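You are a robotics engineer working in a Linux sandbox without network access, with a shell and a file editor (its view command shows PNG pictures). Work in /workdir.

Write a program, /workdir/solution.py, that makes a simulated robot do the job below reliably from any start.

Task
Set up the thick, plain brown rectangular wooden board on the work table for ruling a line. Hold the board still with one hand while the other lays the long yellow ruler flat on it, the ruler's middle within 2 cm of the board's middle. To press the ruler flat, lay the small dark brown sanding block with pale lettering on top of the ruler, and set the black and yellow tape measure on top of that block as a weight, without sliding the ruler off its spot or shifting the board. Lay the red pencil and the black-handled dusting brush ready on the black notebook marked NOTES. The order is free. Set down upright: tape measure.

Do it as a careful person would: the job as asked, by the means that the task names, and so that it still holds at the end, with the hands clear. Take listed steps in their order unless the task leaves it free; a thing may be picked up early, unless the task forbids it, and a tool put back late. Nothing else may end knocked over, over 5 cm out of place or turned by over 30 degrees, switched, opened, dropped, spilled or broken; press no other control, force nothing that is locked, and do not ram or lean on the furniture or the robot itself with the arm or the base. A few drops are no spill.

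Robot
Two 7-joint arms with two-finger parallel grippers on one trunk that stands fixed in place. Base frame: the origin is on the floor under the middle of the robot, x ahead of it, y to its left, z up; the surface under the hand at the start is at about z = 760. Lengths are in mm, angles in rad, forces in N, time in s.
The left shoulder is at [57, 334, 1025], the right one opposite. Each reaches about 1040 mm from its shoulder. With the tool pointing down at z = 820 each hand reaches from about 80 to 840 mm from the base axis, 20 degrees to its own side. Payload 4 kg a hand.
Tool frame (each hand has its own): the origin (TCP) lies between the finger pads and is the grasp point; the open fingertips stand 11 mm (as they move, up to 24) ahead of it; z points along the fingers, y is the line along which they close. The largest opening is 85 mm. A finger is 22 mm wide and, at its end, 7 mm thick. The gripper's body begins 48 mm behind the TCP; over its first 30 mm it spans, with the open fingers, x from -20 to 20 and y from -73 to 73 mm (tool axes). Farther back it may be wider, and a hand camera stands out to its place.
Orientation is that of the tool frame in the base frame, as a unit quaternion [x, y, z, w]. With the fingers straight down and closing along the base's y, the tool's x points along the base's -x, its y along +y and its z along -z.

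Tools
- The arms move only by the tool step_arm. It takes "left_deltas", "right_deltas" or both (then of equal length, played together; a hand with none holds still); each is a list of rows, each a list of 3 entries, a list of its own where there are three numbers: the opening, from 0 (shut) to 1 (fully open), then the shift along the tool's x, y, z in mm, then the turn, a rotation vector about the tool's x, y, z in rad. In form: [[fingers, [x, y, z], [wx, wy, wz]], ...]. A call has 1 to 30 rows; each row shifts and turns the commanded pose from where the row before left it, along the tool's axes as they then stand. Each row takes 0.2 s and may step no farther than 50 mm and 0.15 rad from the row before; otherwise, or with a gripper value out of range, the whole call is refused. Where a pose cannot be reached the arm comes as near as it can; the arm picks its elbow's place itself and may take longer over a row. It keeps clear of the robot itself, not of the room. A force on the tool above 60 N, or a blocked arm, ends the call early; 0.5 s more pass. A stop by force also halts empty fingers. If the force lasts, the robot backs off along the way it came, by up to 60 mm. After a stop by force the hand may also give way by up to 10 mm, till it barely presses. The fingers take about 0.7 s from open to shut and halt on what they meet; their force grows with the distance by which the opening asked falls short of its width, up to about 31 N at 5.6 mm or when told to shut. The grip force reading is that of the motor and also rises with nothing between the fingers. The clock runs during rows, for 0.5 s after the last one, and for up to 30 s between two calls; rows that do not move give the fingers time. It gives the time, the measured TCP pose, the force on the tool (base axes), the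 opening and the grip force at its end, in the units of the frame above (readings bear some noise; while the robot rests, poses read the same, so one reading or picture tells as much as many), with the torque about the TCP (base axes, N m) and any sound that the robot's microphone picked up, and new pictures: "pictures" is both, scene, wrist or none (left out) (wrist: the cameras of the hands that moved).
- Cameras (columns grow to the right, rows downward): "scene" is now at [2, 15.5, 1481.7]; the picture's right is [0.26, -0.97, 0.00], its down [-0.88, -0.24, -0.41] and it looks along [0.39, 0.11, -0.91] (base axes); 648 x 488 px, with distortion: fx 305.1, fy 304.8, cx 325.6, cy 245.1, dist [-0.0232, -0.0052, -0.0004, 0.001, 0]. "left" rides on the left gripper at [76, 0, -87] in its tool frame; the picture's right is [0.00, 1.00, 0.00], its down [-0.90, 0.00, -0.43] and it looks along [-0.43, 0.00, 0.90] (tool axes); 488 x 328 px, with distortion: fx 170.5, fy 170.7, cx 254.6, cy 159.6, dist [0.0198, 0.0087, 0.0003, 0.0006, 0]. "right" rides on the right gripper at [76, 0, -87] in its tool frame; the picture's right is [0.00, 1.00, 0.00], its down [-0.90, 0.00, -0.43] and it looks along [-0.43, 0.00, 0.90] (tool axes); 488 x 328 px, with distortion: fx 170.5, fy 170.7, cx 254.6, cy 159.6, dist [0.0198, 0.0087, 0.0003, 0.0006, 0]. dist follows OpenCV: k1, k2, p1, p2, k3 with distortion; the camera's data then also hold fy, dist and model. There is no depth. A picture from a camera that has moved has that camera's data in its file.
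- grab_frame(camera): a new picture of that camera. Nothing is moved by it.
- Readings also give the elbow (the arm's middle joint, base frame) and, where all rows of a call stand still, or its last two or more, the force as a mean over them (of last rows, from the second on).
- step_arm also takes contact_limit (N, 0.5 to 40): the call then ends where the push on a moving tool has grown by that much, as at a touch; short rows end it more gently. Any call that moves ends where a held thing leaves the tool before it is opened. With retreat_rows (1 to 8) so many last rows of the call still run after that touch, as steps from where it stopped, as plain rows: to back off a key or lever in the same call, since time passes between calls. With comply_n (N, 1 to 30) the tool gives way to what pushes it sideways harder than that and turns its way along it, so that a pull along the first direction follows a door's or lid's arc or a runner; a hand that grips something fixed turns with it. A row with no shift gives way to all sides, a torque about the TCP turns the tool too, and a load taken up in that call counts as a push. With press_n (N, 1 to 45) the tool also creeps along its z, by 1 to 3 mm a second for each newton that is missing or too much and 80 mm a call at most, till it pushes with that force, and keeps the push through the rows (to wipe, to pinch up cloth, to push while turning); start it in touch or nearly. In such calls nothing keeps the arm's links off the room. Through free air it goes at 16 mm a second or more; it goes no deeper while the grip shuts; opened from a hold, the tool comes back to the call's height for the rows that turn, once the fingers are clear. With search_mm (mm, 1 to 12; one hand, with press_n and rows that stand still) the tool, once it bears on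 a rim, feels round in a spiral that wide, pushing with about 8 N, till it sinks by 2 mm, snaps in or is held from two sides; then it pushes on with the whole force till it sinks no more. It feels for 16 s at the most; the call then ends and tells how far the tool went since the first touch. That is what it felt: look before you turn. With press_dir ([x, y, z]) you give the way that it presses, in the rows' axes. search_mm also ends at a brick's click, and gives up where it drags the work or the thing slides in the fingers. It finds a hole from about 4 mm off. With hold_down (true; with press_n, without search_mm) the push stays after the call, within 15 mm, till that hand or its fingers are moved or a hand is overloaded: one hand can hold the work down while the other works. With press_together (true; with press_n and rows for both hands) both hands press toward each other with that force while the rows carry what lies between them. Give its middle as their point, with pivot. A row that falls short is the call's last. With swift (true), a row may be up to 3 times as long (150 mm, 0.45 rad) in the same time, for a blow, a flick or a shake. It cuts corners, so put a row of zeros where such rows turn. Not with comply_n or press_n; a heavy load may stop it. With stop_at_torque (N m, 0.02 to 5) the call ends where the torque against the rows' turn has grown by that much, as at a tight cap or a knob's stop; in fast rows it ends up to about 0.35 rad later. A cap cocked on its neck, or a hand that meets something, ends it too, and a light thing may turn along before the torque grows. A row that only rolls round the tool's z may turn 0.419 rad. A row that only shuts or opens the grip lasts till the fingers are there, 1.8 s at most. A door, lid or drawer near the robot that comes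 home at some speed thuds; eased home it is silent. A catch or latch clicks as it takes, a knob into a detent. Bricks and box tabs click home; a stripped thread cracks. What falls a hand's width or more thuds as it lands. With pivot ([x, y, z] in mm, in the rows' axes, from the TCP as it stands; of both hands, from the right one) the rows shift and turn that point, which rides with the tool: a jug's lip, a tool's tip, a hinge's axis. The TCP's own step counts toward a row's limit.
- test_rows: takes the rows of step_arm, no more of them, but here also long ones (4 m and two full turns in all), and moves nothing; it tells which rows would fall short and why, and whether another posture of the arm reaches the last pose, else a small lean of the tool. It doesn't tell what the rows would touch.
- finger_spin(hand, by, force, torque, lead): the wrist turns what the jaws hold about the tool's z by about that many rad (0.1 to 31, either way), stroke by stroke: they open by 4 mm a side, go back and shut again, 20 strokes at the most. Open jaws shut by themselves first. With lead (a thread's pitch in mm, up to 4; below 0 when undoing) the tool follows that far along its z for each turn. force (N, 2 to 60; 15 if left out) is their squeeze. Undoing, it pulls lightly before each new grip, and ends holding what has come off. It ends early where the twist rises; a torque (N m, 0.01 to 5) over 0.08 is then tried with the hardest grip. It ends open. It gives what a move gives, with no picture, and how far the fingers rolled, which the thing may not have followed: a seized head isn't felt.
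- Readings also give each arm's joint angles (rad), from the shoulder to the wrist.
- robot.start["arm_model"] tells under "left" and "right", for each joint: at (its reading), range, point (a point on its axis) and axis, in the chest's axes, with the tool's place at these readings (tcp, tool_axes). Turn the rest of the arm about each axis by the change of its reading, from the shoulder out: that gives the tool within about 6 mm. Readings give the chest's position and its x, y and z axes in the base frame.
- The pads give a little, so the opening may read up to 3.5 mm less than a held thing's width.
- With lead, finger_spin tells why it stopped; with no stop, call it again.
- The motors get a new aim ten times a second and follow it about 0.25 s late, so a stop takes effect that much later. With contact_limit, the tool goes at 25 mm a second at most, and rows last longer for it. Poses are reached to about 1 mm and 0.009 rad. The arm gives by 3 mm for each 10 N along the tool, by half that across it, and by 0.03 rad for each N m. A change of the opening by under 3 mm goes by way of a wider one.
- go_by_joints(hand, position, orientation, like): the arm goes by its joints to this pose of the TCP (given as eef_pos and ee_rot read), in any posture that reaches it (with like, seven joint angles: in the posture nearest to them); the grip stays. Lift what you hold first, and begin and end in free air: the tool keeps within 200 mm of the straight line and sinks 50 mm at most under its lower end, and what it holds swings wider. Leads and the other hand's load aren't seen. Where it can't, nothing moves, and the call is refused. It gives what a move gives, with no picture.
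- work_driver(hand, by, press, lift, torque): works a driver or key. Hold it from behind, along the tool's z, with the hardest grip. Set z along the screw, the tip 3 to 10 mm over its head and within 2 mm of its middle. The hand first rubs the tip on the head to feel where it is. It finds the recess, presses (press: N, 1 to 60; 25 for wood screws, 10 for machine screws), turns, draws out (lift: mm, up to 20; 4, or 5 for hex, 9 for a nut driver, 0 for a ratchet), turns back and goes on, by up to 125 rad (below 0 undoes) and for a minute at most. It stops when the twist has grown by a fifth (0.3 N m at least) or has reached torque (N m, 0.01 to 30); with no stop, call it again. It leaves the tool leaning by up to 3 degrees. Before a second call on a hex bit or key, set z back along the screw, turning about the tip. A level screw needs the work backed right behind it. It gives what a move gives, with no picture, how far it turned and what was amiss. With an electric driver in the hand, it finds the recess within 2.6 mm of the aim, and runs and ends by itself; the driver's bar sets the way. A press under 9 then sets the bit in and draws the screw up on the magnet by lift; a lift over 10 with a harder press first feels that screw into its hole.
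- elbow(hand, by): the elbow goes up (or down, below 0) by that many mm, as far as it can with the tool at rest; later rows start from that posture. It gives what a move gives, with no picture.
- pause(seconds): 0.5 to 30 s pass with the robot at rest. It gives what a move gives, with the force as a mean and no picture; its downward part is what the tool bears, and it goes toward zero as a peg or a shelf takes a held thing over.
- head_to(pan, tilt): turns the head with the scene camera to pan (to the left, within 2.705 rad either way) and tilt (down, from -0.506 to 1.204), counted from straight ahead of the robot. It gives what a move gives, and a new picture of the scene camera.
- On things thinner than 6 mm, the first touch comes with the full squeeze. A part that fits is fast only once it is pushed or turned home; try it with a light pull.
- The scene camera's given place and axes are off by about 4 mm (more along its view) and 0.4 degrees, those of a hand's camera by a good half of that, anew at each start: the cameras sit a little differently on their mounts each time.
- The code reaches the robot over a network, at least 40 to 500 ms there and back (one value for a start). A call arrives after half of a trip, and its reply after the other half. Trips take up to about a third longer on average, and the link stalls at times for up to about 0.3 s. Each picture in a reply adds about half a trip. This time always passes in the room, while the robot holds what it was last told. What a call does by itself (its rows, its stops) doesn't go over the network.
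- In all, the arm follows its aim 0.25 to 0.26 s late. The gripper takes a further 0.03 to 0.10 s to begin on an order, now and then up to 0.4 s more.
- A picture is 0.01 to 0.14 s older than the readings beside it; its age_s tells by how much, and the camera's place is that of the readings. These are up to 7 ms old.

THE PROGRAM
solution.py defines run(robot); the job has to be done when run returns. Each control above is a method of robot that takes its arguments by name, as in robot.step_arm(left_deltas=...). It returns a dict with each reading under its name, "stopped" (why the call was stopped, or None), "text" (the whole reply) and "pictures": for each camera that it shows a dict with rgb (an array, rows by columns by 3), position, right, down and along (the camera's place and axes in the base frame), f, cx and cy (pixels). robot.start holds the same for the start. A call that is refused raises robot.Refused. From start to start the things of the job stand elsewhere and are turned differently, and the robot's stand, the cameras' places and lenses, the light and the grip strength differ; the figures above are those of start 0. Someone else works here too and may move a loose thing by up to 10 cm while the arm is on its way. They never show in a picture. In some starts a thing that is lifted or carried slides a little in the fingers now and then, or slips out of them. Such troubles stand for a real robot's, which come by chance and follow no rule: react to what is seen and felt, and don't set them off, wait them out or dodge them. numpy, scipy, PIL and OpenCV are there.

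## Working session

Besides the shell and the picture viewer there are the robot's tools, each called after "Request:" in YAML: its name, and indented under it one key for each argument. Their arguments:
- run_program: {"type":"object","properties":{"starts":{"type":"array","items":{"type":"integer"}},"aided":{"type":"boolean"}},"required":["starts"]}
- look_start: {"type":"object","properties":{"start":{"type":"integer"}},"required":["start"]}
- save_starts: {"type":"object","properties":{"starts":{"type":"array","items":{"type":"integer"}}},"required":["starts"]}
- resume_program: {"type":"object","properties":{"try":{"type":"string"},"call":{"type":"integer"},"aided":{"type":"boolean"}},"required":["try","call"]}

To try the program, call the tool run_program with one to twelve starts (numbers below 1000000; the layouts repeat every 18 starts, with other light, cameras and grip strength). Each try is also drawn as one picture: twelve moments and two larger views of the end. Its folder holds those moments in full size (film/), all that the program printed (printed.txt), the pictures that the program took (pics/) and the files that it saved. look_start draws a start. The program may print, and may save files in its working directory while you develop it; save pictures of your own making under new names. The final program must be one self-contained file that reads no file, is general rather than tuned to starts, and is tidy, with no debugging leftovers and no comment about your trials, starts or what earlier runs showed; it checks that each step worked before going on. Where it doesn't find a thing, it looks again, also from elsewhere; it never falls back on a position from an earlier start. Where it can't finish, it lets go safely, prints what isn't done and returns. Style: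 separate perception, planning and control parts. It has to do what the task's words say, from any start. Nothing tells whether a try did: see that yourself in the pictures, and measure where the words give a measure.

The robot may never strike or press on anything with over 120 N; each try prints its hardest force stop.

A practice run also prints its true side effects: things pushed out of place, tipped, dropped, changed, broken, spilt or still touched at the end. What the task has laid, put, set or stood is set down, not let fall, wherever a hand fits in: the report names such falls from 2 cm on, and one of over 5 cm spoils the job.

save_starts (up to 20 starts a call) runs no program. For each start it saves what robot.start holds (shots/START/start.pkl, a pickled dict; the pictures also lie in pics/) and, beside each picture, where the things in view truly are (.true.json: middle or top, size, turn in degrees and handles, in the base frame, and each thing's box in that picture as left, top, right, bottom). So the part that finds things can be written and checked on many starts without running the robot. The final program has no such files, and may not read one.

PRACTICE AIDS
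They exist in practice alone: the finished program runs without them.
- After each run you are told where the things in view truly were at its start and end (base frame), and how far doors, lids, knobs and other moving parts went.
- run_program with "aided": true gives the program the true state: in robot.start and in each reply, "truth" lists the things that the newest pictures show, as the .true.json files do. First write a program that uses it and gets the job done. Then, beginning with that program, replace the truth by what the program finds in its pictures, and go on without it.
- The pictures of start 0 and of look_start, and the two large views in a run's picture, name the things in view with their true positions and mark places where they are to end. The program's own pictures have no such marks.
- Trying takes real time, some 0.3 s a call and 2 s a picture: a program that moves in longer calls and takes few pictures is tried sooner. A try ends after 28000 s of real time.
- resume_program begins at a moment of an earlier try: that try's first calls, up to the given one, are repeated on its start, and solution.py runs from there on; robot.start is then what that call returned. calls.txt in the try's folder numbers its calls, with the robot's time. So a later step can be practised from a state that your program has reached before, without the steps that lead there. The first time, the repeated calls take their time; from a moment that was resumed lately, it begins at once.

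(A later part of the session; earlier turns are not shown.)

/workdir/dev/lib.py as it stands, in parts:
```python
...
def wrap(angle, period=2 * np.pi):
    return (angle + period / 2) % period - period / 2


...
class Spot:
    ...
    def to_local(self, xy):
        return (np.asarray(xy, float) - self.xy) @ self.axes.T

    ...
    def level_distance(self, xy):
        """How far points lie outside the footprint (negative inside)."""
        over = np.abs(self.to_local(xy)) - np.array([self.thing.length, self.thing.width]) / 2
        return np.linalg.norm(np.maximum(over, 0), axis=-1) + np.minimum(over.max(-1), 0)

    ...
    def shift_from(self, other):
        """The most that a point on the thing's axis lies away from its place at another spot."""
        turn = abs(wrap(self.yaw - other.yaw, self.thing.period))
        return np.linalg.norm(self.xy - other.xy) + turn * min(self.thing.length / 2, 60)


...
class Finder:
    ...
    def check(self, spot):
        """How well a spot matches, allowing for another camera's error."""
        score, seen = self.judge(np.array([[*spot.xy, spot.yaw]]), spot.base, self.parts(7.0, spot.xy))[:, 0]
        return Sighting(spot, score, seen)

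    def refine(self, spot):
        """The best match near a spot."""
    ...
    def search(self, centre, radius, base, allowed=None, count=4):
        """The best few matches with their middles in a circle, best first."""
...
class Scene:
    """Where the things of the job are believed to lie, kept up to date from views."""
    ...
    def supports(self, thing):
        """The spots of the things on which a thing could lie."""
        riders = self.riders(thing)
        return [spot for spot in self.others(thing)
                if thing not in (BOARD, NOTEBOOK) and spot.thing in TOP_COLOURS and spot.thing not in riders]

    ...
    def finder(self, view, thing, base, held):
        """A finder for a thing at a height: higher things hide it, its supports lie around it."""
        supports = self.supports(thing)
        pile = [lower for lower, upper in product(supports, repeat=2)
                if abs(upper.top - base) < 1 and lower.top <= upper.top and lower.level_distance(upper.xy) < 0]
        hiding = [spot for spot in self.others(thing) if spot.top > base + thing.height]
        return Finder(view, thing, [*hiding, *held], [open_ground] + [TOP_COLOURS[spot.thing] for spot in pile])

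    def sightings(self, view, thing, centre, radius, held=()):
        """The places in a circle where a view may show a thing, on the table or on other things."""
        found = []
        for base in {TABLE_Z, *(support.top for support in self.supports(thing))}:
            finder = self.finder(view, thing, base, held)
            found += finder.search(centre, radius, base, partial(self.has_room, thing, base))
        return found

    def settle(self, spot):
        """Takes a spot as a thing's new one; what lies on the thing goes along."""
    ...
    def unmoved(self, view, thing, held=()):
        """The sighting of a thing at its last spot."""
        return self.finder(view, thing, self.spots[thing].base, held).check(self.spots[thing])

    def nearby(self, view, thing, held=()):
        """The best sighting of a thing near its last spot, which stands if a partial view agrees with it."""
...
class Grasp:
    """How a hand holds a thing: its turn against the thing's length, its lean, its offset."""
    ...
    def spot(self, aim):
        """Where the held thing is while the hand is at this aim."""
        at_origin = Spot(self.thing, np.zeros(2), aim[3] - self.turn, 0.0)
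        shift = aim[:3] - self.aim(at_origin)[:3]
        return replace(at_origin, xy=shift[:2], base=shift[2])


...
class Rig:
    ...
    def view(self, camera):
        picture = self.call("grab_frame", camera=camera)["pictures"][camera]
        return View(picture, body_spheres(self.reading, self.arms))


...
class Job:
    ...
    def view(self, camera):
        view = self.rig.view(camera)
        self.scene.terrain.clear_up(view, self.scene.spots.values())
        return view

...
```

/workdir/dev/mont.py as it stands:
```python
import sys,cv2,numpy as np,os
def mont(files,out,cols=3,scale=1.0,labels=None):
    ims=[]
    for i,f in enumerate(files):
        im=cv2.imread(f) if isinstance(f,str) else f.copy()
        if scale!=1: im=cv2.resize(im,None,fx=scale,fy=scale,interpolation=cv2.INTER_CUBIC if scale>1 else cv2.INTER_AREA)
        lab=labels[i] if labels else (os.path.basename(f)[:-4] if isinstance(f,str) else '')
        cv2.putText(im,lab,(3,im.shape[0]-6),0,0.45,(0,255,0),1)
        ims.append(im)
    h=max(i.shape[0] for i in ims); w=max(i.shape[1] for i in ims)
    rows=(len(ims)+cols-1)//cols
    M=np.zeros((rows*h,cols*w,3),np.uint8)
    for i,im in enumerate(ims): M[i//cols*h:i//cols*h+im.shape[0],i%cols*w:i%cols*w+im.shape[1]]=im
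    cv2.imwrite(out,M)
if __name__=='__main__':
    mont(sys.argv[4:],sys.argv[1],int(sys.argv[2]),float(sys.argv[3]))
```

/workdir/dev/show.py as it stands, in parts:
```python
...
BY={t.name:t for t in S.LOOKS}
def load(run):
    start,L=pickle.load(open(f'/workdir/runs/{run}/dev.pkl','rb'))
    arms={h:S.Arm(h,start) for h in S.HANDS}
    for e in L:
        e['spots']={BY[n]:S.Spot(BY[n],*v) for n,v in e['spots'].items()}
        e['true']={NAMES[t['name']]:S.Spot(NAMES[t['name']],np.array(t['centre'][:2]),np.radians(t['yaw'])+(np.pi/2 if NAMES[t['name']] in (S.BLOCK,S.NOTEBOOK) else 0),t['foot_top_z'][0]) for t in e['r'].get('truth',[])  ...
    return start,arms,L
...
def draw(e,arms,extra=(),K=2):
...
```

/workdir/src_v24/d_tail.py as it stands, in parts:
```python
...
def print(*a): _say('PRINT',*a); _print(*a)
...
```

```bash
cd /workdir && sed -n 94,160p runs/034_start1006/log.txt | cut -c1-260; ls runs/034_start1006/pics | grep png | tr '\n' ' '; cat src/d_tail.py; cat dev/show.py
```

```text
[ 256.1 #102] PLAN sanding block 0.8 right [ 3.14 -0.32  0.    0.  ] to [371. 130.] 90 793.0 hold None
[ 259.8 #104] pic 22 right
[ 259.8 #104]   near sandin [ 837. -279.] 4 z760 sc 0.88 seen 1.00 fit 0.88 ERR [2.2 0.4] 0 dz 0 tilt 0
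[ 262.0 #106] pic 23 right
[ 262.0 #106]   near sandin [ 837. -280.] 3 z760 sc 0.96 seen 1.00 fit 0.96 ERR [ 2.  -0.4] -1 dz 0 tilt 0
[ 267.8 #108] touch right 0.5 [ 0.69 -0.8   0.   -0.    0.  ]
[ 270.8 #110] fingers right 0 -> 59.9 29.0
[ 270.8 #110] path 810 top 58
[ 278.0 #112] STOP step_arm stopped in row 6 (right hand): the held thing left the tool; the commanded pose is now the measured one
[ 278.0 #112] MISSED right [  99.23 -174.46    1.5    -1.11    0.      0.  ] [ 0.2   0.64 -0.62  1.96  0.98  0.52 -1.05]
[ 279.8 #113] fingers right 79 -> 78.8 0.1
[ 279.8 #113] PRINT Setback: the sanding block slipped out of the fingers.
[ 281.4 #114] FIND sanding block
[ 283.5 #116] pic 24 right
[ 283.5 #116]   near sandin [474. -61.] 187 z773 sc 0.87 seen 0.87 fit 0.96 ERR [1.6 2.7] -0 dz 13 tilt 13
[ 283.5 #116] PLAN sanding block 2.0 right [ 3.14  0.24  0.   30.  ] to [371. 130.] 90 793.0 hold None
[ 286.6 #118] pic 25 right
[ 286.6 #118]   near sandin [478. -63.] 7 z773 sc 0.87 seen 0.87 fit 0.95 ERR [5.1 0.2] -0 dz 13 tilt 13
[ 289.0 #120] pic 26 right
[ 289.0 #120]   near sandin [469. -65.] 8 z760 sc 0.87 seen 0.87 fit 0.95 ERR [-4.5 -0.6] 1 dz 0 tilt 13
[ 293.2 #121] touch right 12.8 [ 1.66 -1.72 -0.01 -0.    0.  ]
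[ 293.2 #121] PRINT Setback: the fingers met the sanding block.
[ 295.0 #122] FIND sanding block
[ 297.1 #124] pic 27 right
[ 297.1 #124]   near sandin [472. -62.] 5 z760 sc 0.85 seen 0.92 fit 0.90 ERR [-1.1  0.3] -1 dz 0 tilt 13
[ 297.1 #124]   near dustin [ 453. -119.] 350 z773 sc 1.00 seen 1.00 fit 1.00 ERR [-1.3  4.5] -3 dz 3 tilt 1
[ 308.1 #127] pic 28 left
[ 308.1 #127]   near sandin [473. -59.] 4 z760 sc 0.84 seen 0.97 fit 0.86 ERR [0.4 3.4] -2 dz 0 tilt 13
[ 321.5 #131] touch left 2.3 [-0.14 -0.36  0.01  0.   -0.  ]
[ 326.9 #132] DEV left [ -0.95   0.73 -10.97   0.    -0.     0.  ] [ 0.41  0.79 -0.41  1.75  0.81  0.47 -0.84]
[ 328.6 #133] FIND sanding block
[ 331.7 #135] pic 29 left
[ 331.7 #135]   near sandin [478. -54.] 1 z773 sc 0.87 seen 0.98 fit 0.88 ERR [0.  2.9] 2 dz 13 tilt 13
[ 337.2 #136] PLAN sanding block 0.9 right [3.14 0.   0.   0.  ] to [371. 130.] 90 793.0 hold None
[ 342.2 #138] pic 30 right
[ 342.2 #138]   near sandin [481. -57.] -2 z773 sc 0.92 seen 0.97 fit 0.94 ERR [ 3.1 -0.1] -1 dz 13 tilt 13
[ 344.7 #140] pic 31 right
[ 344.7 #140]   near sandin [483. -58.] 175 z773 sc 0.84 seen 1.00 fit 0.84 ERR [ 5.4 -1.1] -4 dz 13 tilt 13
[ 350.9 #142] touch right 0.1 [-0.39 -0.1  -0.    0.   -0.  ]
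[ 353.7 #144] STOP step_arm stopped in row 1 (right hand): the force on the tool passed its limit at 60 N (the readings are from after the stop); the commanded pose is now the me
[ 353.7 #144] fingers right 0 -> 0.1 23.1
[ 355.4 #145] fingers right 79 -> 79.6 0.1
[ 355.4 #145] PRINT Setback: the fingers did not close on the sanding block.
[ 357.7 #146] FIND sanding block
[ 359.4 #148] pic 32 right
[ 359.4 #148]   near sandin [486. -46.] 175 z760 sc 0.90 seen 1.00 fit 0.90 ERR [ 4.7 -0.2] -0 dz 0 tilt 0
[ 362.2 #150] pic 33 right
[ 362.2 #150]   near sandin [485. -44.] 174 z760 sc 0.87 seen 1.00 fit 0.87 ERR [3.9 1.3] -1 dz 0 tilt 0
[ 375.5 #154] touch right -0.4 [ 0.39  0.12 -0.    0.    0.01]
[ 382.5 #156] FIND sanding block
[ 385.1 #158] pic 34 right
[ 385.1 #158]   near sandin [505. -11.] 175 z760 sc 0.92 seen 0.98 fit 0.94 ERR [ 3.2 -0.3] 0 dz 0 tilt 0
[ 388.1 #160] pic 35 right
[ 388.1 #160]   near sandin [505.  -7.] 176 z760 sc 0.94 seen 0.98 fit 0.95 ERR [2.8 3.1] 1 dz 0 tilt 0
[ 401.8 #164] touch right -0.4 [ 0.35  0.63  0.   -0.01 -0.  ]
[ 409.0 #166] FIND sanding block
[ 411.8 #168] pic 36 right
[ 411.8 #168]   near sandin [540.  14.] 168 z760 sc 0.91 seen 1.00 fit 0.91 ERR [1.9 0.1] 1 dz 0 tilt 0
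[ 417.7 #169] PLAN sanding block 0.3 left [3.14 0.   0.   0.  ] to [371. 130.] 270 793.0 hold None
[ 422.2 #171] pic 37 left
[ 422.2 #171]   near sandin [540.  18.] 167 z760 sc 0.97 seen 1.00 fit 0.97 ERR [1.  4.2] 0 dz 0 tilt 0
[ 424.5 #173] pic 38 left
[ 424.5 #173]   near sandin [541.  17.] 167 z760 sc 0.98 seen 1.00 fit 0.98 ERR [2.2 3.3] 0 dz 0 tilt 0
[ 430.5 #175] touch left 0.3 [ 0.35  0.88 -0.    0.    0.  ]
[ 433.3 #177] fingers left 0 -> 59.9 28.7
[ 433.3 #177] path 285 top 54
[ 438.6 #179] pic 39 left
000_left.png 000_right.png 000_scene.png 007_scene.png 008_scene.png 012_right.png 015_right.png 023_right.png 030_right.png 036_left.png 038_left.png 046_left.png 053_left.png 057_left.png 060_left.png 071_left.png 077_right.png 085_left.png 087_left.png 089_left.png 103_right.png 110_right.png 117_left.png 119_left.png 121_left.png 134_left.png 140_right.png 142_right.png 154_right.png 157_right.png 159_right.png 165_right.png 168_left.png 179_left.png 183_right.png 185_right.png 195_right.png 197_right.png 207_right.png 210_right.png 220_right.png 224_left.png 226_left.png 233_left.png 239_left.png 242_left.png 245_left.png 249_left.png 255_left.png 258_scene.png 259_scene.png 

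# ---- development logging (not part of the final program) ----
import pickle, time, traceback
np.set_printoptions(suppress=True, linewidth=200, precision=2)
_NAMES={'mahogany blank':BOARD,'notebook':NOTEBOOK,'ruler':RULER,'sanding block':BLOCK,'tape measure':TAPE,'pencil':PENCIL,'dusting brush':BRUSH}
_LOG=[]; _TXT=[]; _ST={'truth':{},'job':None}
def _say(*a):
    _TXT.append(f"[{_ST['job'].rig.reading['clock']:6.1f} #{_ST.get('n',0)}] "+' '.join(str(x) for x in a))
def _wrapm(cls,name,after=None,before=None):
    old=getattr(cls,name)
    def new(self,*a,**k):
        if before: before(self,*a,**k)
        r=old(self,*a,**k)
        if after: after(self,r,*a,**k)
        return r
    setattr(cls,name,new)
def _truth(thing):
    for t in _ST['job'].rig.reading.get('truth',[]):
        if _NAMES.get(t['name']) in (thing,OTHER_FORM.get(thing,0)):
            return Spot(thing,np.array(t['centre'][:2]),np.radians(t['yaw'])+(np.pi/2 if thing in (BLOCK,NOTEBOOK) else 0),t['foot_top_z'][0]),t['tilt']
def _desc(s):
    t=_truth(s.spot.thing); d=f"{s.spot.thing.name[:6]} {s.spot.xy.round()} {np.degrees(s.spot.yaw):.0f} z{s.spot.base:.0f} sc {s.score:.2f} seen {s.seen:.2f} fit {s.fit:.2f}"
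    if t: d+=f" ERR {t[0].to_local(s.spot.xy).round(1)} {np.degrees(wrap(s.spot.yaw-t[0].yaw,np.pi)):.0f} dz {s.spot.base-t[0].base:.0f} tilt {t[1]}"
    return d
def _after_call(self,r,control,**k):
    _ST['n']=_ST.get('n',0)+1
    if r.get('sound'): _say('SOUND',r['sound'])
    if r.get('stopped') and 'contact_limit' not in k: _say('STOP',control,str(r['stopped'])[:150])
    if control=='step_arm' and 'short' in r['text']: _say('SHORT',r['text'][max(0,r['text'].index('short')-80):][:220].replace('\n',' '))
    if control=='grab_frame':
        j=_ST['job']; _say('pic',len(_LOG),k['camera'])
        _LOG.append(dict(r={**self.reading},camera=k['camera'],spots={t.name:(s.xy,s.yaw,s.base) for t,s in j.scene.spots.items()},held=j.grasp and {**j.grasp.__dict__,'thing':j.grasp.thing.name}))
        for t in self.reading.get('truth',[]):
            if j.grasp and _NAMES.get(t['name']) is j.grasp.thing:
                e=j.grasp.spot(self.measured(j.grasp.hand)); _say('  inhand',e.to_local(t['centre'][:2]).round(1),round(t['centre'][2]-e.base-e.thing.height/2,1),'tilt',t['tilt'])
_wrapm(Rig,'call',_after_call)
_wrapm(Scene,'nearby',lambda s,r,*a:_say('  near',_desc(r)))
_wrapm(Scene,'in_any_form',lambda s,r,v,t:r.spot.thing is t or _say('  FORM',_desc(r)))
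_wrapm(Scene,'anywhere',lambda s,r,*a:_say('  any ',_desc(r)))
_wrapm(Rig,'feel_down',lambda s,r,h,aim,*a:_say('touch',h,r if r is None else round(r,1),(s.measured(h)-aim).round(3)[[0,1,3,4,5]]))
_wrapm(Rig,'set_fingers',lambda s,r,h,o:_say('fingers',h,o,'->',r,s.reading[h+'_grasp_force']))
_wrapm(Rig,'bearing',lambda s,r,h:_say('bearing',r))
_wrapm(Rig,'can_follow',lambda s,r,h,w:r or _say('CANNOT',h,np.round(w[-1],2)))
_wrapm(Rig,'change_posture',before=lambda s,h,a,j:_say('POSTURE',h,s.joints(h)))
def _dev(s,r,h,a,**k):
    if r and not s.is_at(h,a[-1],8): _say('DEV',h,(s.measured(h)-a[-1]).round(3),s.joints(h))
    if abs(s.joints(h)[2])>2.2: _say('ODD',h,s.joints(h))
_wrapm(Rig,'step',_dev)
_wrapm(Rig,'play',lambda s,r,h,a,**k:r or 'contact_limit' in k or _say('MISSED',h,(s.measured(h)-a[-1]).round(2),s.joints(h)))
_wrapm(Job,'choose',lambda s,r,t:_say('PLAN',r.grasp.thing.name,f"{r.cost:.1f}",r.grasp.hand,np.round([r.grasp.turn,r.grasp.tilt,r.grasp.roll,r.grasp.along],2),'to',r.target.xy.round(),round(np.degrees(r.target.yaw)),r.target.base,'hold',None if r.hold is None else r.hold.round(2)))
_wrapm(LowPath,'waypoints',lambda s,r:_ST['job'].grasp and _say('path',len(r)*5,'top',round(max(w[2] for w in r)-s.lowest+s.style.clearance)))
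for _n in ('find','review','put_aside'): _wrapm(Job,_n,before=lambda s,*a,_n=_n:_say(_n.upper(),*[t.name for t in a]))
_print=print
def print(*a): _say('PRINT',*a); _print(*a)
def run(robot):
    job=Job(robot); _ST['job']=job; _ST['n']=0
    try: job.run()
    except Exception: _TXT.append(traceback.format_exc()); raise
    finally:
        open('log.txt','w').write('\n'.join(_TXT)+'\n'); pickle.dump((robot.start,_LOG),open('dev.pkl','wb'))
"""show.py run pic [pic ...]: pictures of a run with believed (green) and true (red) outlines."""
import sys,pickle; sys.path[:0]=['/workdir/dev']
import lib as S, numpy as np, cv2
from mont import mont
NAMES={'mahogany blank':S.BOARD,'notebook':S.NOTEBOOK,'ruler':S.RULER,'sanding block':S.BLOCK,'tape measure':S.TAPE,'pencil':S.PENCIL,'dusting brush':S.BRUSH}
BY={t.name:t for t in S.LOOKS}
def load(run):
    start,L=pickle.load(open(f'/workdir/runs/{run}/dev.pkl','rb'))
    arms={h:S.Arm(h,start) for h in S.HANDS}
    for e in L:
        e['spots']={BY[n]:S.Spot(BY[n],*v) for n,v in e['spots'].items()}
        e['true']={NAMES[t['name']]:S.Spot(NAMES[t['name']],np.array(t['centre'][:2]),np.radians(t['yaw'])+(np.pi/2 if NAMES[t['name']] in (S.BLOCK,S.NOTEBOOK) else 0),t['foot_top_z'][0]) for t in e['r'].get('truth',[]) if t['name'] in NAMES}
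    return start,arms,L
def view(e,arms): return S.View(e['r']['pictures'][e['camera']],S.body_spheres(e['r'],arms))
def draw(e,arms,extra=(),K=2):
    v=view(e,arms); im=e['r']['pictures'][e['camera']]['rgb'][...,::-1].copy()
    im[np.isnan(v.features[...,0])]//=2
    im=cv2.resize(im,None,fx=K,fy=K)
    for spots,col in ((e['spots'].values(),(0,255,0)),(e['true'].values(),(0,0,255)),(extra,(255,255,0))):
        for s in spots:
            p=np.column_stack([s.outline(step=10),np.full(len(s.outline(step=10)),s.top)])
            if ((p-v.position)@v.matrix[2]).min()>5: cv2.polylines(im,[(v.project(p)*K).round().astype(np.int32)],True,col)
    return im
if __name__=='__main__':
    start,arms,L=load(sys.argv[1]); ims=[draw(L[int(i)],arms) for i in sys.argv[2:]]
    mont(ims,'/workdir/view/a.png',min(len(ims),2),1 if len(ims)==1 else 0.7)
```

```bash
cd /workdir && python3 dev/show.py 034_start1006 24 27 30 31 32 33 2>&1 | tail -3
```

```text
(no output)
```

View /workdir/view/a.png

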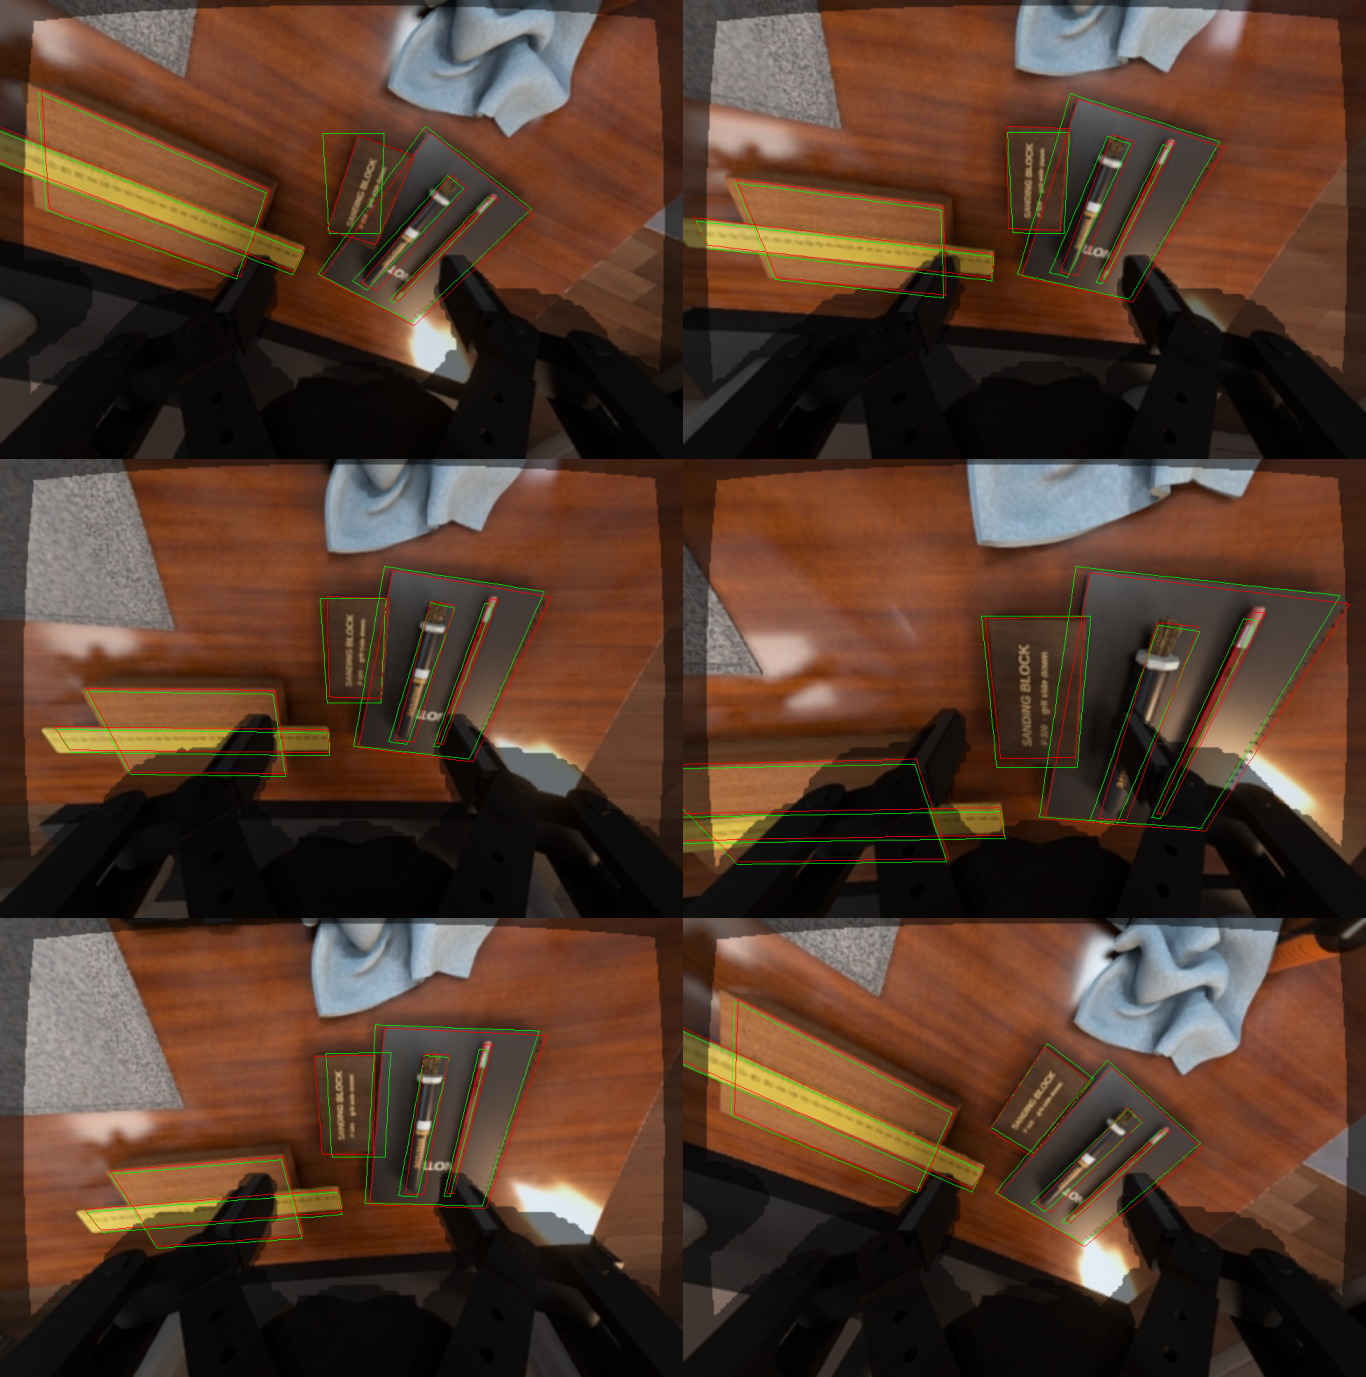

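```bash
cd /workdir && for r in runs/03[24]_*; do grep -H -B4 -A7 "notebook has moved" $r/log.txt | cut -c6-190 | sed 's/log.txt//' ; done | head -90
```

```text
034_start1002/-[  44.0 #14] path 275 top 30
034_start1002/-[  48.9 #16] pic 3 left
034_start1002/-[  48.9 #16]   inhand [ 4.9 -0.5] -0.5 tilt 2
034_start1002/-[  48.9 #16]   near notebo [ 500. -212.] 158 z760 sc 0.71 seen 0.53 fit 1.06 ERR [38.3 -4.3] -1 dz 0 tilt 0
034_start1002/:[  48.9 #16] PRINT Setback: the notebook has moved.
034_start1002/-[  48.9 #16] PUT_ASIDE
034_start1002/-[  48.9 #16] path 220 top 30
034_start1002/-[  59.2 #19] touch left 0.2 [-0.2  0.1  0.  -0.  -0. ]
034_start1002/-[  60.2 #20] fingers left 24 -> 23.9 0.0
034_start1002/-[  63.0 #22] FIND pencil
034_start1002/-[  63.9 #24] pic 4 left
034_start1002/-[  63.9 #24]   near pencil [ 309. -127.] 90 z760 sc 1.00 seen 1.00 fit 1.00 ERR [ 4.3 -1.1] -0 dz 0 tilt 0
034_start1003/-[  44.0 #14] path 135 top 30
034_start1003/-[  46.2 #16] pic 3 left
034_start1003/-[  46.2 #16]   inhand [-4.9 -0.3] -0.3 tilt 1
034_start1003/-[  46.2 #16]   near notebo [ 472. -231.] 92 z760 sc 0.73 seen 0.55 fit 1.08 ERR [35.3 -0.7] 2 dz 0 tilt 0
034_start1003/:[  46.2 #16] PRINT Setback: the notebook has moved.
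034_start1003/-[  46.2 #16] PUT_ASIDE
034_start1003/-[  46.2 #16] path 130 top 30
034_start1003/-[  54.7 #19] touch left 0.2 [ 0.1 -0.5  0.  -0.  -0. ]
034_start1003/-[  55.7 #20] fingers left 24 -> 24.1 0.0
034_start1003/-[  58.5 #22] FIND pencil
034_start1003/-[  59.9 #24] pic 4 left
034_start1003/-[  59.9 #24]   near pencil [ 330. -186.] 90 z760 sc 1.00 seen 1.00 fit 1.00 ERR [ 4.9 -1.9] 0 dz 0 tilt 0
```

```bash
cd /workdir && cat dev/lib.py | head -20; grep -n "def notebook_parts" -A22 src/p2_perception.py; grep -n "class Sighting" -A18 src/p2_perception.py; cat > /tmp/nb.py <<'EOF'
import sys; sys.path[:0]=['/workdir/dev']
from show import *
ims=[]
for run in ('034_start1002','034_start1003'):
    start,arms,L=load(run); e=L[3]
    v=view(e,arms); sc=S.Scene(); sc.spots=dict(e['spots'])
    g=e['held']; g=S.Grasp(**{**g,'thing':BY[g['thing']]})
    held=[sc.spots[g.thing]]
    same=sc.unmoved(v,S.NOTEBOOK,held); best=sc.nearby(v,S.NOTEBOOK,held)
    kept=sc.finder(v,S.NOTEBOOK,760.,held).refine(sc.spots[S.NOTEBOOK])
    t=e['true'][S.NOTEBOOK]
    for n,s in (('same',same),('kept',kept),('best',best)): print(run,n,t.to_local(s.spot.xy).round(1),round(np.degrees(S.wrap(s.spot.yaw-t.yaw,np.pi)),1),round(s.score,2),round(s.seen,2),round(s.fit,2))
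    ims.append(draw(e,arms,[best.spot]))
mont(ims,'/workdir/view/a.png',2,0.7)
EOF
python3 /tmp/nb.py
```

```text
"""Sets up a board for ruling a line, and lays a pencil and a brush on a notebook.

The parts are: the model of things and robot, perception, planning, control, and the job
that ties them together. Lengths are in mm, angles in rad, places in the base frame.
"""
from collections import Counter
from contextlib import suppress
from dataclasses import dataclass, field, replace
from functools import partial
from itertools import product

import cv2
import numpy as np
from scipy.ndimage import gaussian_filter1d
from scipy.sparse import csr_matrix
from scipy.sparse.csgraph import dijkstra
from scipy.spatial.transform import Rotation

# ======================================================================================
# Model: the things of the job and the robot's body
164:def notebook_parts(slack):
165-    """A grey slab that is plain but for a word across it, toward one of its ends."""
166-    word = stations([0], np.linspace(-20, 20, 7), NOTEBOOK.height, *[(x, 0, 0) for x in (-50, 50, -28, 28)])
167-    halves = [stations(np.linspace(-85, 85, 7), ys, NOTEBOOK.height, (0, 0, 0), (7, 0, 0), (0, 7, 0))
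168-              for ys in ([-40, -58], [40, 58])]
169-    cover = replace(NOTEBOOK, width=NOTEBOOK.width - 5)     # without the spiral
170-    return slab_parts(cover, grey, slack) + [Part(lettering, word, 0.5)] + [Part(plain, half) for half in halves]
171-
172-
173-def pencil_parts(slack):
174-    """A red line between two pale ends, the ferrule and the bare point."""
175-    beside = [(0, 0, 0), (0, -5.5 - slack, 0), (0, 5.5 + slack, 0)]
176-    line = [Part(red_line, stations(xs, [0], 5, *beside))
177-            for xs in (np.linspace(-18, 18, 5), np.linspace(-63, -27, 5), np.linspace(27, 63, 5))]
178-    beyond = Part(lambda f: 1 - red_line(f), stations([-103, -96, -74, 74, 96, 103], [0], 5, *beside), 0.7)
179-    ends = Part(lambda f: ramp(f[..., 0, GREEN] - f[..., 1, GREEN], 0.0, 0.2),
180-                np.array([[(x, 0, 5), (0.75 * x, 0, 5)] for x in (-76, -72, 72, 76)], float), 0.7)
181-    return line + [beyond, ends]
182-
183-
184-def brush_parts(slack):
185-    """A black, glossy barrel with a white band and, before the bristles, a pale collar."""
186-    def barrel(xs):
278:class Sighting:
279-    spot: Spot
280-    score: float                # from 0 to 1
281-    seen: float                 # the share of the thing's parts that were in view
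282-
283-    @property
284-    def fit(self):
285-        """The score of the parts that were in view."""
286-        return (self.score / merit(NEUTRAL) ** (1 - self.seen)) ** (1 / max(self.seen, 0.1))
287-
288-
289-class View:
290-    """One picture as colour features, without lens distortion and without the robot itself."""
291-
292-    def __init__(self, picture, body):
293-        rgb, self.position = picture["rgb"], np.asarray(picture["position"], float)
294-        lens = np.array([[picture["f"], 0, picture["cx"]],
295-                         [0, picture.get("fy", picture["f"]), picture["cy"]],
296-                         [0, 0, 1]])
034_start1002 same [-6.6 -1.8] 0.3 0.63 0.52 0.87
034_start1002 kept [ 0.4 -4.1] -0.3 0.71 0.53 1.07
034_start1002 best [38.1 -4.4] -1.5 0.71 0.53 1.06
034_start1003 same [-9.5  1.3] 0.1 0.63 0.55 0.83
034_start1003 kept [ 3.3 -1.2] 1.1 0.69 0.49 1.08
034_start1003 best [35.3 -0.7] 1.6 0.73 0.55 1.08
```

View /workdir/view/a.png

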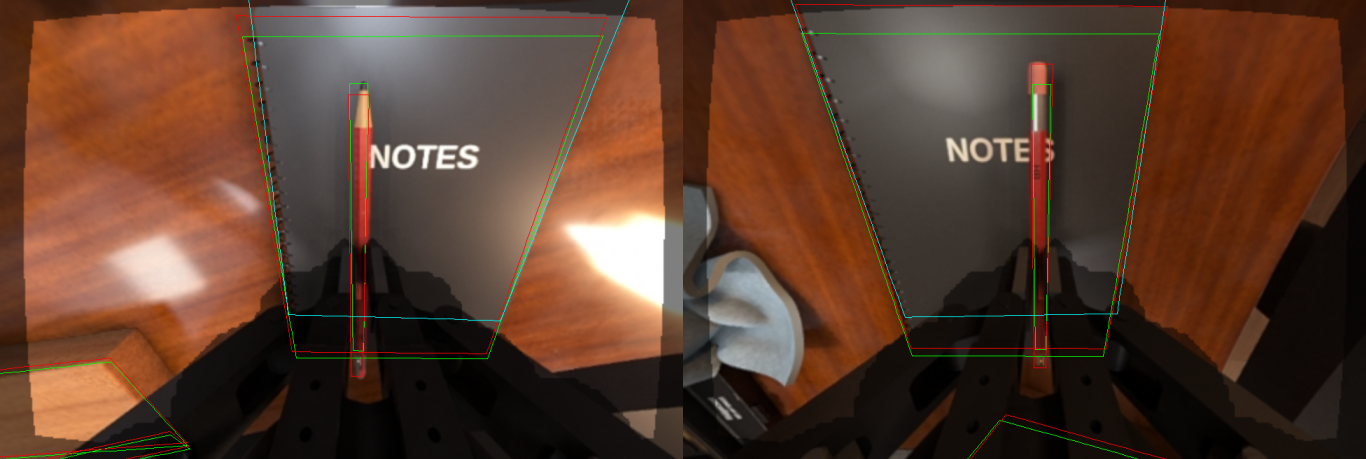

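```bash
cd /workdir && cat dev/ed.py dev/build.sh; ls dev; ls runs/*/dev.pkl | wc -l; ls -d runs/0[23]* | sed 's/_start.*//' | uniq -c | tr '\n' ' '; df -h /workdir | tail -1
```

```text
"""ed(path, old, new, ...) with a check that each old text is there once."""
def ed(p,*pairs):
    p='/workdir/src/'+p; s=open(p).read()
    for a,b in zip(pairs[::2],pairs[1::2]):
        assert s.count(a)==1,(s.count(a),a)
        s=s.replace(a,b)
    open(p,'w').write(s)
#!/bin/sh
# build.sh [final]
cd /workdir; cat src/p1_model.py src/p2_perception.py src/p3_planning.py src/p4_control.py src/p5_job.py > dev/lib.py
if [ "$1" = final ]; then cp dev/lib.py solution.py; else cat dev/lib.py src/d_tail.py > solution.py; fi
python3 -c "import ast;ast.parse(open('solution.py').read())"
base.py
brief.py
build.sh
cam.py
crops.py
data.py
ed.py
ev_block.py
ev_board.py
ev_held.py
ev_hold.py
ev_mask.py
ev_path.py
ev_reach.py
ev_scene.py
ev_tape.py
ev_terrain.py
ev_topple.py
ev_wrist.py
ev_yaw.py
held.py
lib.py
mock.py
mont.py
odd.py
plantest.py
show.py
sum.sh
summ.py
60
      3 runs/020       8 runs/021       2 runs/022       1 runs/023       1 runs/024       1 runs/025       9 runs/026       1 runs/027       1 runs/028       1 runs/029       1 runs/030       1 runs/031      10 runs/032      10 runs/033       4 runs/034 /dev/vda        252G  4.1G   78G   5% /
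```

```bash
cd /workdir && cat > dev/ev_near.py <<'EOF'
"""ev_near.py part: the candidates of every recorded `nearby`, with the truth, for comparing rules."""
import sys,glob,re,os; sys.path[:0]=['/workdir/dev']
os.environ['OMP_NUM_THREADS']='1'
from show import *
cv2.setNumThreads(1)
part=int(sys.argv[1]); out=[]
SHORT={t.name[:6]:t for t in S.LOOKS}
for f in sorted(glob.glob('/workdir/runs/*/dev.pkl'))[::-1][part::2]:
    run=f.split('/')[-2]
    try: start,arms,L=load(run)
    except Exception as ex: print(run,ex); continue
    pic=None
    for line in open(f.replace('dev.pkl','log.txt')):
        m=re.search(r'\] pic (\d+) ',line)
        if m: pic=int(m.group(1)); v=None; continue
        m=re.search(r'\]   near (.{5,6}?) \[',line)
        if not m or pic is None or pic>=len(L): continue
        thing=SHORT.get(m.group(1).strip()) or SHORT.get(m.group(1)); e=L[pic]
        if thing is None or thing not in e['spots'] or thing not in e['true']: continue
        if v is None:
            v=view(e,arms); sc=S.Scene(); sc.spots=dict(e['spots'])
        held=[sc.spots[BY[e['held']['thing']]]] if e['held'] else []
        old=sc.spots[thing]; fi=sc.finder(v,thing,old.base,held)
        same,adj=fi.check(old),fi.refine(old); found=sc.sightings(v,thing,old.xy,sc.NEARBY,held)
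        def rec(s):
            inside=0 if s.spot.base==760 else min([u.level_distance(s.spot.xy) for u in sc.supports(thing) if u.top==s.spot.base],default=99)
            t=e['true'][thing]
            return dict(score=s.score,seen=s.seen,fit=s.fit,shift=s.spot.shift_from(old),base=s.spot.base,inside=float(inside),err=float(np.linalg.norm(s.spot.xy-t.xy)),dz=s.spot.base-t.base)
        out.append(dict(run=run,pic=pic,thing=thing.name,cam=e['camera'],held=bool(held),same=rec(same),adj=rec(adj),found=[rec(s) for s in found]))
        best=sc.nearby.__func__ and max(found,default=same,key=lambda s:s.score-s.spot.shift_from(old)/5000)
        best=same if same.seen<0.78 and same.fit>min(best.fit,1)-0.06 else best
        if best.seen>0.45 and best.fit>0.76: sc.settle(best.spot)
    pickle.dump(out,open(f'/tmp/near{part}.pkl','wb'))
print('done',len(out))
EOF
cp dev/lib.py /tmp/lib_v24.py; (timeout 570 python3 dev/ev_near.py 0 > /tmp/n0.txt 2>&1 &) ; timeout 570 python3 dev/ev_near.py 1 > /tmp/n1.txt 2>&1; sleep 3; tail -n 3 /tmp/n0.txt /tmp/n1.txt | cut -c1-200; python3 -c "
import pickle
for p in (0,1):
    o=pickle.load(open(f'/tmp/near{p}.pkl','rb')); print(len(o),len({x['run'] for x in o}))"
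```

```text
==> /tmp/n0.txt <==

==> /tmp/n1.txt <==
1162 23
1067 21
```

```bash
cd /workdir && pgrep -fa ev_near | head -3; md5sum solution.py; cat > /tmp/rule.py <<'EOF'
import pickle, numpy as np
O=[x for p in (0,1) for x in pickle.load(open(f'/tmp/near{p}.pkl','rb'))]
def pick(x,margin=None,adj=False):
    same,a,found=x['same'],x['adj'],x['found']
    if margin is not None: found=[s for s in found if s['base']==760 or s['inside']<-margin]
    if x['thing'].startswith('toppled'): found=[a]+[s for s in found if s['score']>a['score']+0.05]
    best=max(found,default=same,key=lambda s:s['score']-s['shift']/5000)
    for n in ((same,a) if adj else (same,)):
        if n['seen']<0.78 and n['fit']>min(best['fit'],1)-0.06: return n
    return best
f=lambda s:f"err {s['err']:.0f} dz {s['dz']:.0f} sh {s['shift']:.0f} seen {s['seen']:.2f} fit {s['fit']:.2f} in {s['inside']:.0f}"
print(len(O))
for name,k in (('support',dict(margin=5)),('adjusted',dict(adj=True))):
    ch=[(x,pick(x),pick(x,**k)) for x in O]; ch=[c for c in ch if c[1] is not c[2]]
    print(name,len(ch),'mean err old/new',np.mean([c[1]['err'] for c in ch]).round(1),np.mean([c[2]['err'] for c in ch]).round(1))
    for x,a,b in ch:
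        if abs(a['err']-b['err'])>4 or a['dz']!=b['dz']: print('  ',x['run'],x['pic'],x['thing'][:8],x['cam'],'H'*x['held'],'|',f(a),'->',f(b))
EOF
python3 /tmp/rule.py | cut -c1-200 | head -70
```

```text
7126b0d40d12b9338e7c377c1e774d05  solution.py
2229
support 37 mean err old/new 37.7 48.7
   034_start1006 24 sanding  right  | err 3 dz 13 sh 33 seen 0.87 fit 0.96 in 9 -> err 1 dz 0 sh 36 seen 0.88 fit 0.93 in 0
   034_start1006 25 sanding  right  | err 5 dz 13 sh 4 seen 0.87 fit 0.95 in 8 -> err 1 dz 0 sh 5 seen 0.87 fit 0.93 in 0
   034_start1006 29 sanding  left  | err 3 dz 13 sh 10 seen 0.98 fit 0.88 in 17 -> err 4 dz 0 sh 12 seen 1.00 fit 0.84 in 0
   034_start1006 30 sanding  right  | err 3 dz 13 sh 7 seen 0.97 fit 0.94 in 14 -> err 1 dz 0 sh 6 seen 0.98 fit 0.85 in 0
   034_start1006 31 sanding  right  | err 6 dz 13 sh 6 seen 1.00 fit 0.84 in 14 -> err 2 dz 0 sh 5 seen 1.00 fit 0.81 in 0
   029_start208 1 tape mea left  | err 21 dz 5 sh 88 seen 1.00 fit 0.80 in 13 -> err 32 dz 2 sh 52 seen 1.00 fit 0.77 in -35
   029_start208 32 sanding  right  | err 4 dz 3 sh 26 seen 1.00 fit 1.00 in 8 -> err 3 dz 0 sh 27 seen 1.00 fit 0.88 in -34
   029_start208 33 sanding  right  | err 4 dz 3 sh 1 seen 1.00 fit 1.00 in 8 -> err 3 dz 0 sh 1 seen 1.00 fit 0.88 in -34
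   029_start208 34 sanding  right  | err 4 dz 3 sh 0 seen 1.00 fit 0.99 in 9 -> err 2 dz 0 sh 2 seen 1.00 fit 0.89 in -34
   026_start205 33 tape mea right  | err 3 dz 0 sh 108 seen 0.92 fit 0.92 in -4 -> err 10 dz -33 sh 117 seen 0.93 fit 0.82 in 0
   026_start205 34 tape mea right  | err 3 dz 0 sh 7 seen 1.00 fit 0.95 in 1 -> err 25 dz -33 sh 141 seen 1.00 fit 0.85 in 0
   026_start205 35 tape mea right  | err 2 dz 0 sh 2 seen 1.00 fit 0.94 in -0 -> err 25 dz -33 sh 126 seen 1.00 fit 0.84 in 0
   022_start12 40 sanding  right  | err 147 dz 13 sh 189 seen 0.65 fit 0.61 in 7 -> err 295 dz 13 sh 0 seen 0.64 fit 0.53 in -36
   022_start12 42 sanding  left  | err 286 dz 13 sh 144 seen 0.82 fit 0.54 in -4 -> err 280 dz 13 sh 0 seen 0.50 fit 0.46 in -37
   022_start12 62 sanding  right  | err 153 dz 13 sh 206 seen 0.44 fit 0.76 in -4 -> err 169 dz 13 sh 171 seen 0.22 fit 1.12 in -12
   022_start12 69 sanding  right  | err 142 dz 13 sh 187 seen 0.66 fit 0.67 in 7 -> err 283 dz 13 sh 0 seen 0.66 fit 0.58 in -32
   022_start12 72 sanding  right  | err 140 dz 13 sh 240 seen 0.79 fit 0.66 in 8 -> err 284 dz 13 sh 0 seen 0.66 fit 0.54 in -32
   020_start15 32 sanding  right  | err 2 dz 3 sh 3 seen 1.00 fit 0.92 in 2 -> err 2 dz 0 sh 2 seen 1.00 fit 0.90 in -21
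   020_start15 33 sanding  left  | err 3 dz 3 sh 2 seen 1.00 fit 0.99 in -0 -> err 3 dz 0 sh 3 seen 1.00 fit 0.93 in -23
   020_start15 34 sanding  left  | err 3 dz 3 sh 1 seen 1.00 fit 0.99 in -0 -> err 3 dz 0 sh 2 seen 1.00 fit 0.92 in -24
   020_start15 36 ruler left  | err 93 dz 0 sh 97 seen 0.34 fit 1.21 in -5 -> err 4 dz 0 sh 0 seen 0.49 fit 0.74 in -59
   020_start15 40 ruler left  | err 95 dz 0 sh 98 seen 0.34 fit 1.18 in -4 -> err 3 dz 0 sh 0 seen 0.51 fit 0.77 in -59
   030_start208 4 tape mea right  | err 13 dz 18 sh 94 seen 1.00 fit 0.76 in 8 -> err 19 dz 2 sh 138 seen 1.00 fit 0.75 in -18
   026_start208 26 tape mea left  | err 32 dz 5 sh 165 seen 1.00 fit 0.82 in 2 -> err 42 dz 5 sh 147 seen 1.00 fit 0.80 in -7
   026_start208 76 tape mea scene  | err 30 dz 15 sh 88 seen 1.00 fit 0.81 in 8 -> err 11 dz -28 sh 93 seen 1.00 fit 0.75 in 0
   026_start208 78 tape mea scene  | err 29 dz 15 sh 69 seen 1.00 fit 0.80 in 8 -> err 23 dz 2 sh 64 seen 1.00 fit 0.77 in -23
   026_start208 80 tape mea scene  | err 31 dz 18 sh 86 seen 1.00 fit 0.80 in -0 -> err 23 dz 2 sh 78 seen 1.00 fit 0.77 in -23
   022_start15 25 sanding  left  | err 3 dz 4 sh 5 seen 1.00 fit 1.00 in 14 -> err 27 dz 1 sh 37 seen 1.00 fit 0.67 in -25
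   022_start15 26 sanding  left  | err 3 dz 1 sh 1 seen 1.00 fit 0.94 in -0 -> err 26 dz 1 sh 31 seen 1.00 fit 0.68 in -24
   022_start15 27 sanding  left  | err 3 dz 1 sh 1 seen 1.00 fit 0.95 in -0 -> err 34 dz 1 sh 42 seen 1.00 fit 0.68 in -18
   022_start15 29 ruler left  | err 95 dz 0 sh 95 seen 0.35 fit 1.20 in -1 -> err 2 dz 0 sh 0 seen 0.51 fit 0.64 in -53
   020_start17 3 pencil right  | err 6 dz 1 sh 1 seen 1.00 fit 0.99 in -4 -> err 23 dz -12 sh 38 seen 0.26 fit 1.10 in 0
   020_start17 4 pencil right  | err 6 dz 1 sh 1 seen 1.00 fit 1.00 in -4 -> err 10 dz -12 sh 25 seen 0.37 fit 0.86 in 0
   020_start17 5 pencil right  | err 8 dz 1 sh 3 seen 0.96 fit 1.01 in -4 -> err 109 dz -12 sh 200 seen 0.21 fit 1.19 in 0
   020_start17 10 dusting  left  | err 3 dz 3 sh 3 seen 1.00 fit 0.99 in -2 -> err 2 dz -10 sh 4 seen 1.00 fit 0.88 in 0
   020_start17 11 dusting  right  | err 5 dz 3 sh 8 seen 1.00 fit 0.97 in 2 -> err 6 dz -10 sh 11 seen 1.00 fit 0.86 in 0
   020_start17 12 dusting  right  | err 3 dz 3 sh 4 seen 0.98 fit 0.98 in 0 -> err 6 dz -10 sh 5 seen 0.97 fit 0.87 in 0
adjusted 90 mean err old/new 56.8 62.5
   034_start1002 3 notebook left H | err 38 dz 0 sh 47 seen 0.53 fit 1.06 in 0 -> err 4 dz 0 sh 8 seen 0.53 fit 1.07 in 0
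   032_start211 2 pencil left  | err 13 dz 0 sh 51 seen 0.70 fit 1.05 in 0 -> err 58 dz 0 sh 16 seen 0.63 fit 1.01 in 0
   026_start205 33 ruler right  | err 49 dz 0 sh 52 seen 0.53 fit 0.79 in -48 -> err 4 dz 0 sh 5 seen 0.56 fit 0.74 in -57
   026_start205 39 ruler left  | err 9 dz 13 sh 45 seen 1.00 fit 0.67 in -10 -> err 51 dz 0 sh 6 seen 0.72 fit 0.71 in -46
   023_start12 3 sanding  right  | err 17 dz 0 sh 62 seen 0.88 fit 0.61 in 0 -> err 30 dz 0 sh 17 seen 0.75 fit 0.61 in 0
   022_start12 35 sanding  left  | err 6 dz 0 sh 48 seen 0.73 fit 0.60 in 0 -> err 13 dz 0 sh 12 seen 0.70 fit 0.59 in 0
   022_start12 39 sanding  right  | err 271 dz 0 sh 178 seen 0.89 fit 0.56 in 0 -> err 295 dz 13 sh 3 seen 0.70 fit 0.64 in -36
   022_start12 40 sanding  right  | err 147 dz 13 sh 189 seen 0.65 fit 0.61 in 7 -> err 296 dz 13 sh 3 seen 0.70 fit 0.71 in -34
   022_start12 45 sanding  left  | err 350 dz 0 sh 218 seen 0.72 fit 0.60 in 0 -> err 272 dz 13 sh 1 seen 0.71 fit 0.61 in -32
   022_start12 48 sanding  right  | err 284 dz 13 sh 156 seen 0.72 fit 0.58 in -20 -> err 297 dz 13 sh 7 seen 0.65 fit 0.74 in -35
   022_start12 54 sanding  left  | err 287 dz 0 sh 215 seen 0.83 fit 0.53 in 0 -> err 286 dz 13 sh 7 seen 0.66 fit 0.65 in -31
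   022_start12 56 sanding  left  | err 273 dz 13 sh 71 seen 0.74 fit 0.64 in -32 -> err 286 dz 13 sh 2 seen 0.66 fit 0.60 in -31
   022_start12 58 sanding  left  | err 281 dz 13 sh 46 seen 0.77 fit 0.55 in -22 -> err 272 dz 13 sh 7 seen 0.66 fit 0.67 in -33
   022_start12 59 sanding  left  | err 283 dz 13 sh 56 seen 0.65 fit 0.66 in -31 -> err 274 dz 13 sh 9 seen 0.74 fit 0.65 in -31
   022_start12 64 sanding  right  | err 294 dz 13 sh 131 seen 0.80 fit 0.62 in -11 -> err 284 dz 13 sh 2 seen 0.65 fit 0.72 in -32
   022_start12 68 sanding  right  | err 159 dz 13 sh 179 seen 0.53 fit 0.70 in -10 -> err 282 dz 13 sh 3 seen 0.66 fit 0.65 in -34
   022_start12 69 sanding  right  | err 142 dz 13 sh 187 seen 0.66 fit 0.67 in 7 -> err 282 dz 13 sh 7 seen 0.65 fit 0.76 in -32
   022_start12 72 sanding  right  | err 140 dz 13 sh 240 seen 0.79 fit 0.66 in 8 -> err 284 dz 13 sh 2 seen 0.66 fit 0.68 in -32
   022_start12 73 sanding  right  | err 292 dz 13 sh 127 seen 0.80 fit 0.64 in -13 -> err 284 dz 13 sh 1 seen 0.65 fit 0.71 in -32
   022_start12 74 sanding  right  | err 297 dz 13 sh 87 seen 0.85 fit 0.56 in -8 -> err 272 dz 13 sh 8 seen 0.71 fit 0.67 in -33
   022_start12 75 sanding  right  | err 143 dz 0 sh 165 seen 0.56 fit 0.63 in 0 -> err 271 dz 13 sh 5 seen 0.66 fit 0.67 in -34
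   022_start12 76 sanding  right  | err 284 dz 13 sh 80 seen 0.67 fit 0.62 in -31 -> err 266 dz 13 sh 8 seen 0.61 fit 0.74 in -38
   022_start12 80 sanding  right  | err 122 dz 0 sh 163 seen 0.76 fit 0.66 in 0 -> err 264 dz 13 sh 4 seen 0.64 fit 0.67 in -40
   021_start121 21 ruler left  | err 18 dz 0 sh 20 seen 0.64 fit 0.74 in -58 -> err 1 dz 0 sh 3 seen 0.62 fit 0.72 in -59
   034_start1003 3 notebook left H | err 35 dz 0 sh 46 seen 0.55 fit 1.08 in 0 -> err 4 dz 0 sh 14 seen 0.49 fit 1.08 in 0
   026_start208 31 sanding  left  | err 16 dz 0 sh 19 seen 0.56 fit 0.79 in -40 -> err 4 dz 3 sh 12 seen 0.54 fit 0.77 in -14
   026_start208 32 sanding  right  | err 125 dz -30 sh 120 seen 0.98 fit 0.63 in 0 -> err 4 dz 0 sh 20 seen 0.51 fit 0.61 in -53
   026_start208 61 sanding  right  | err 36 dz 0 sh 74 seen 0.52 fit 0.74 in -29 -> err 2 dz 0 sh 6 seen 0.36 fit 0.84 in -56
```

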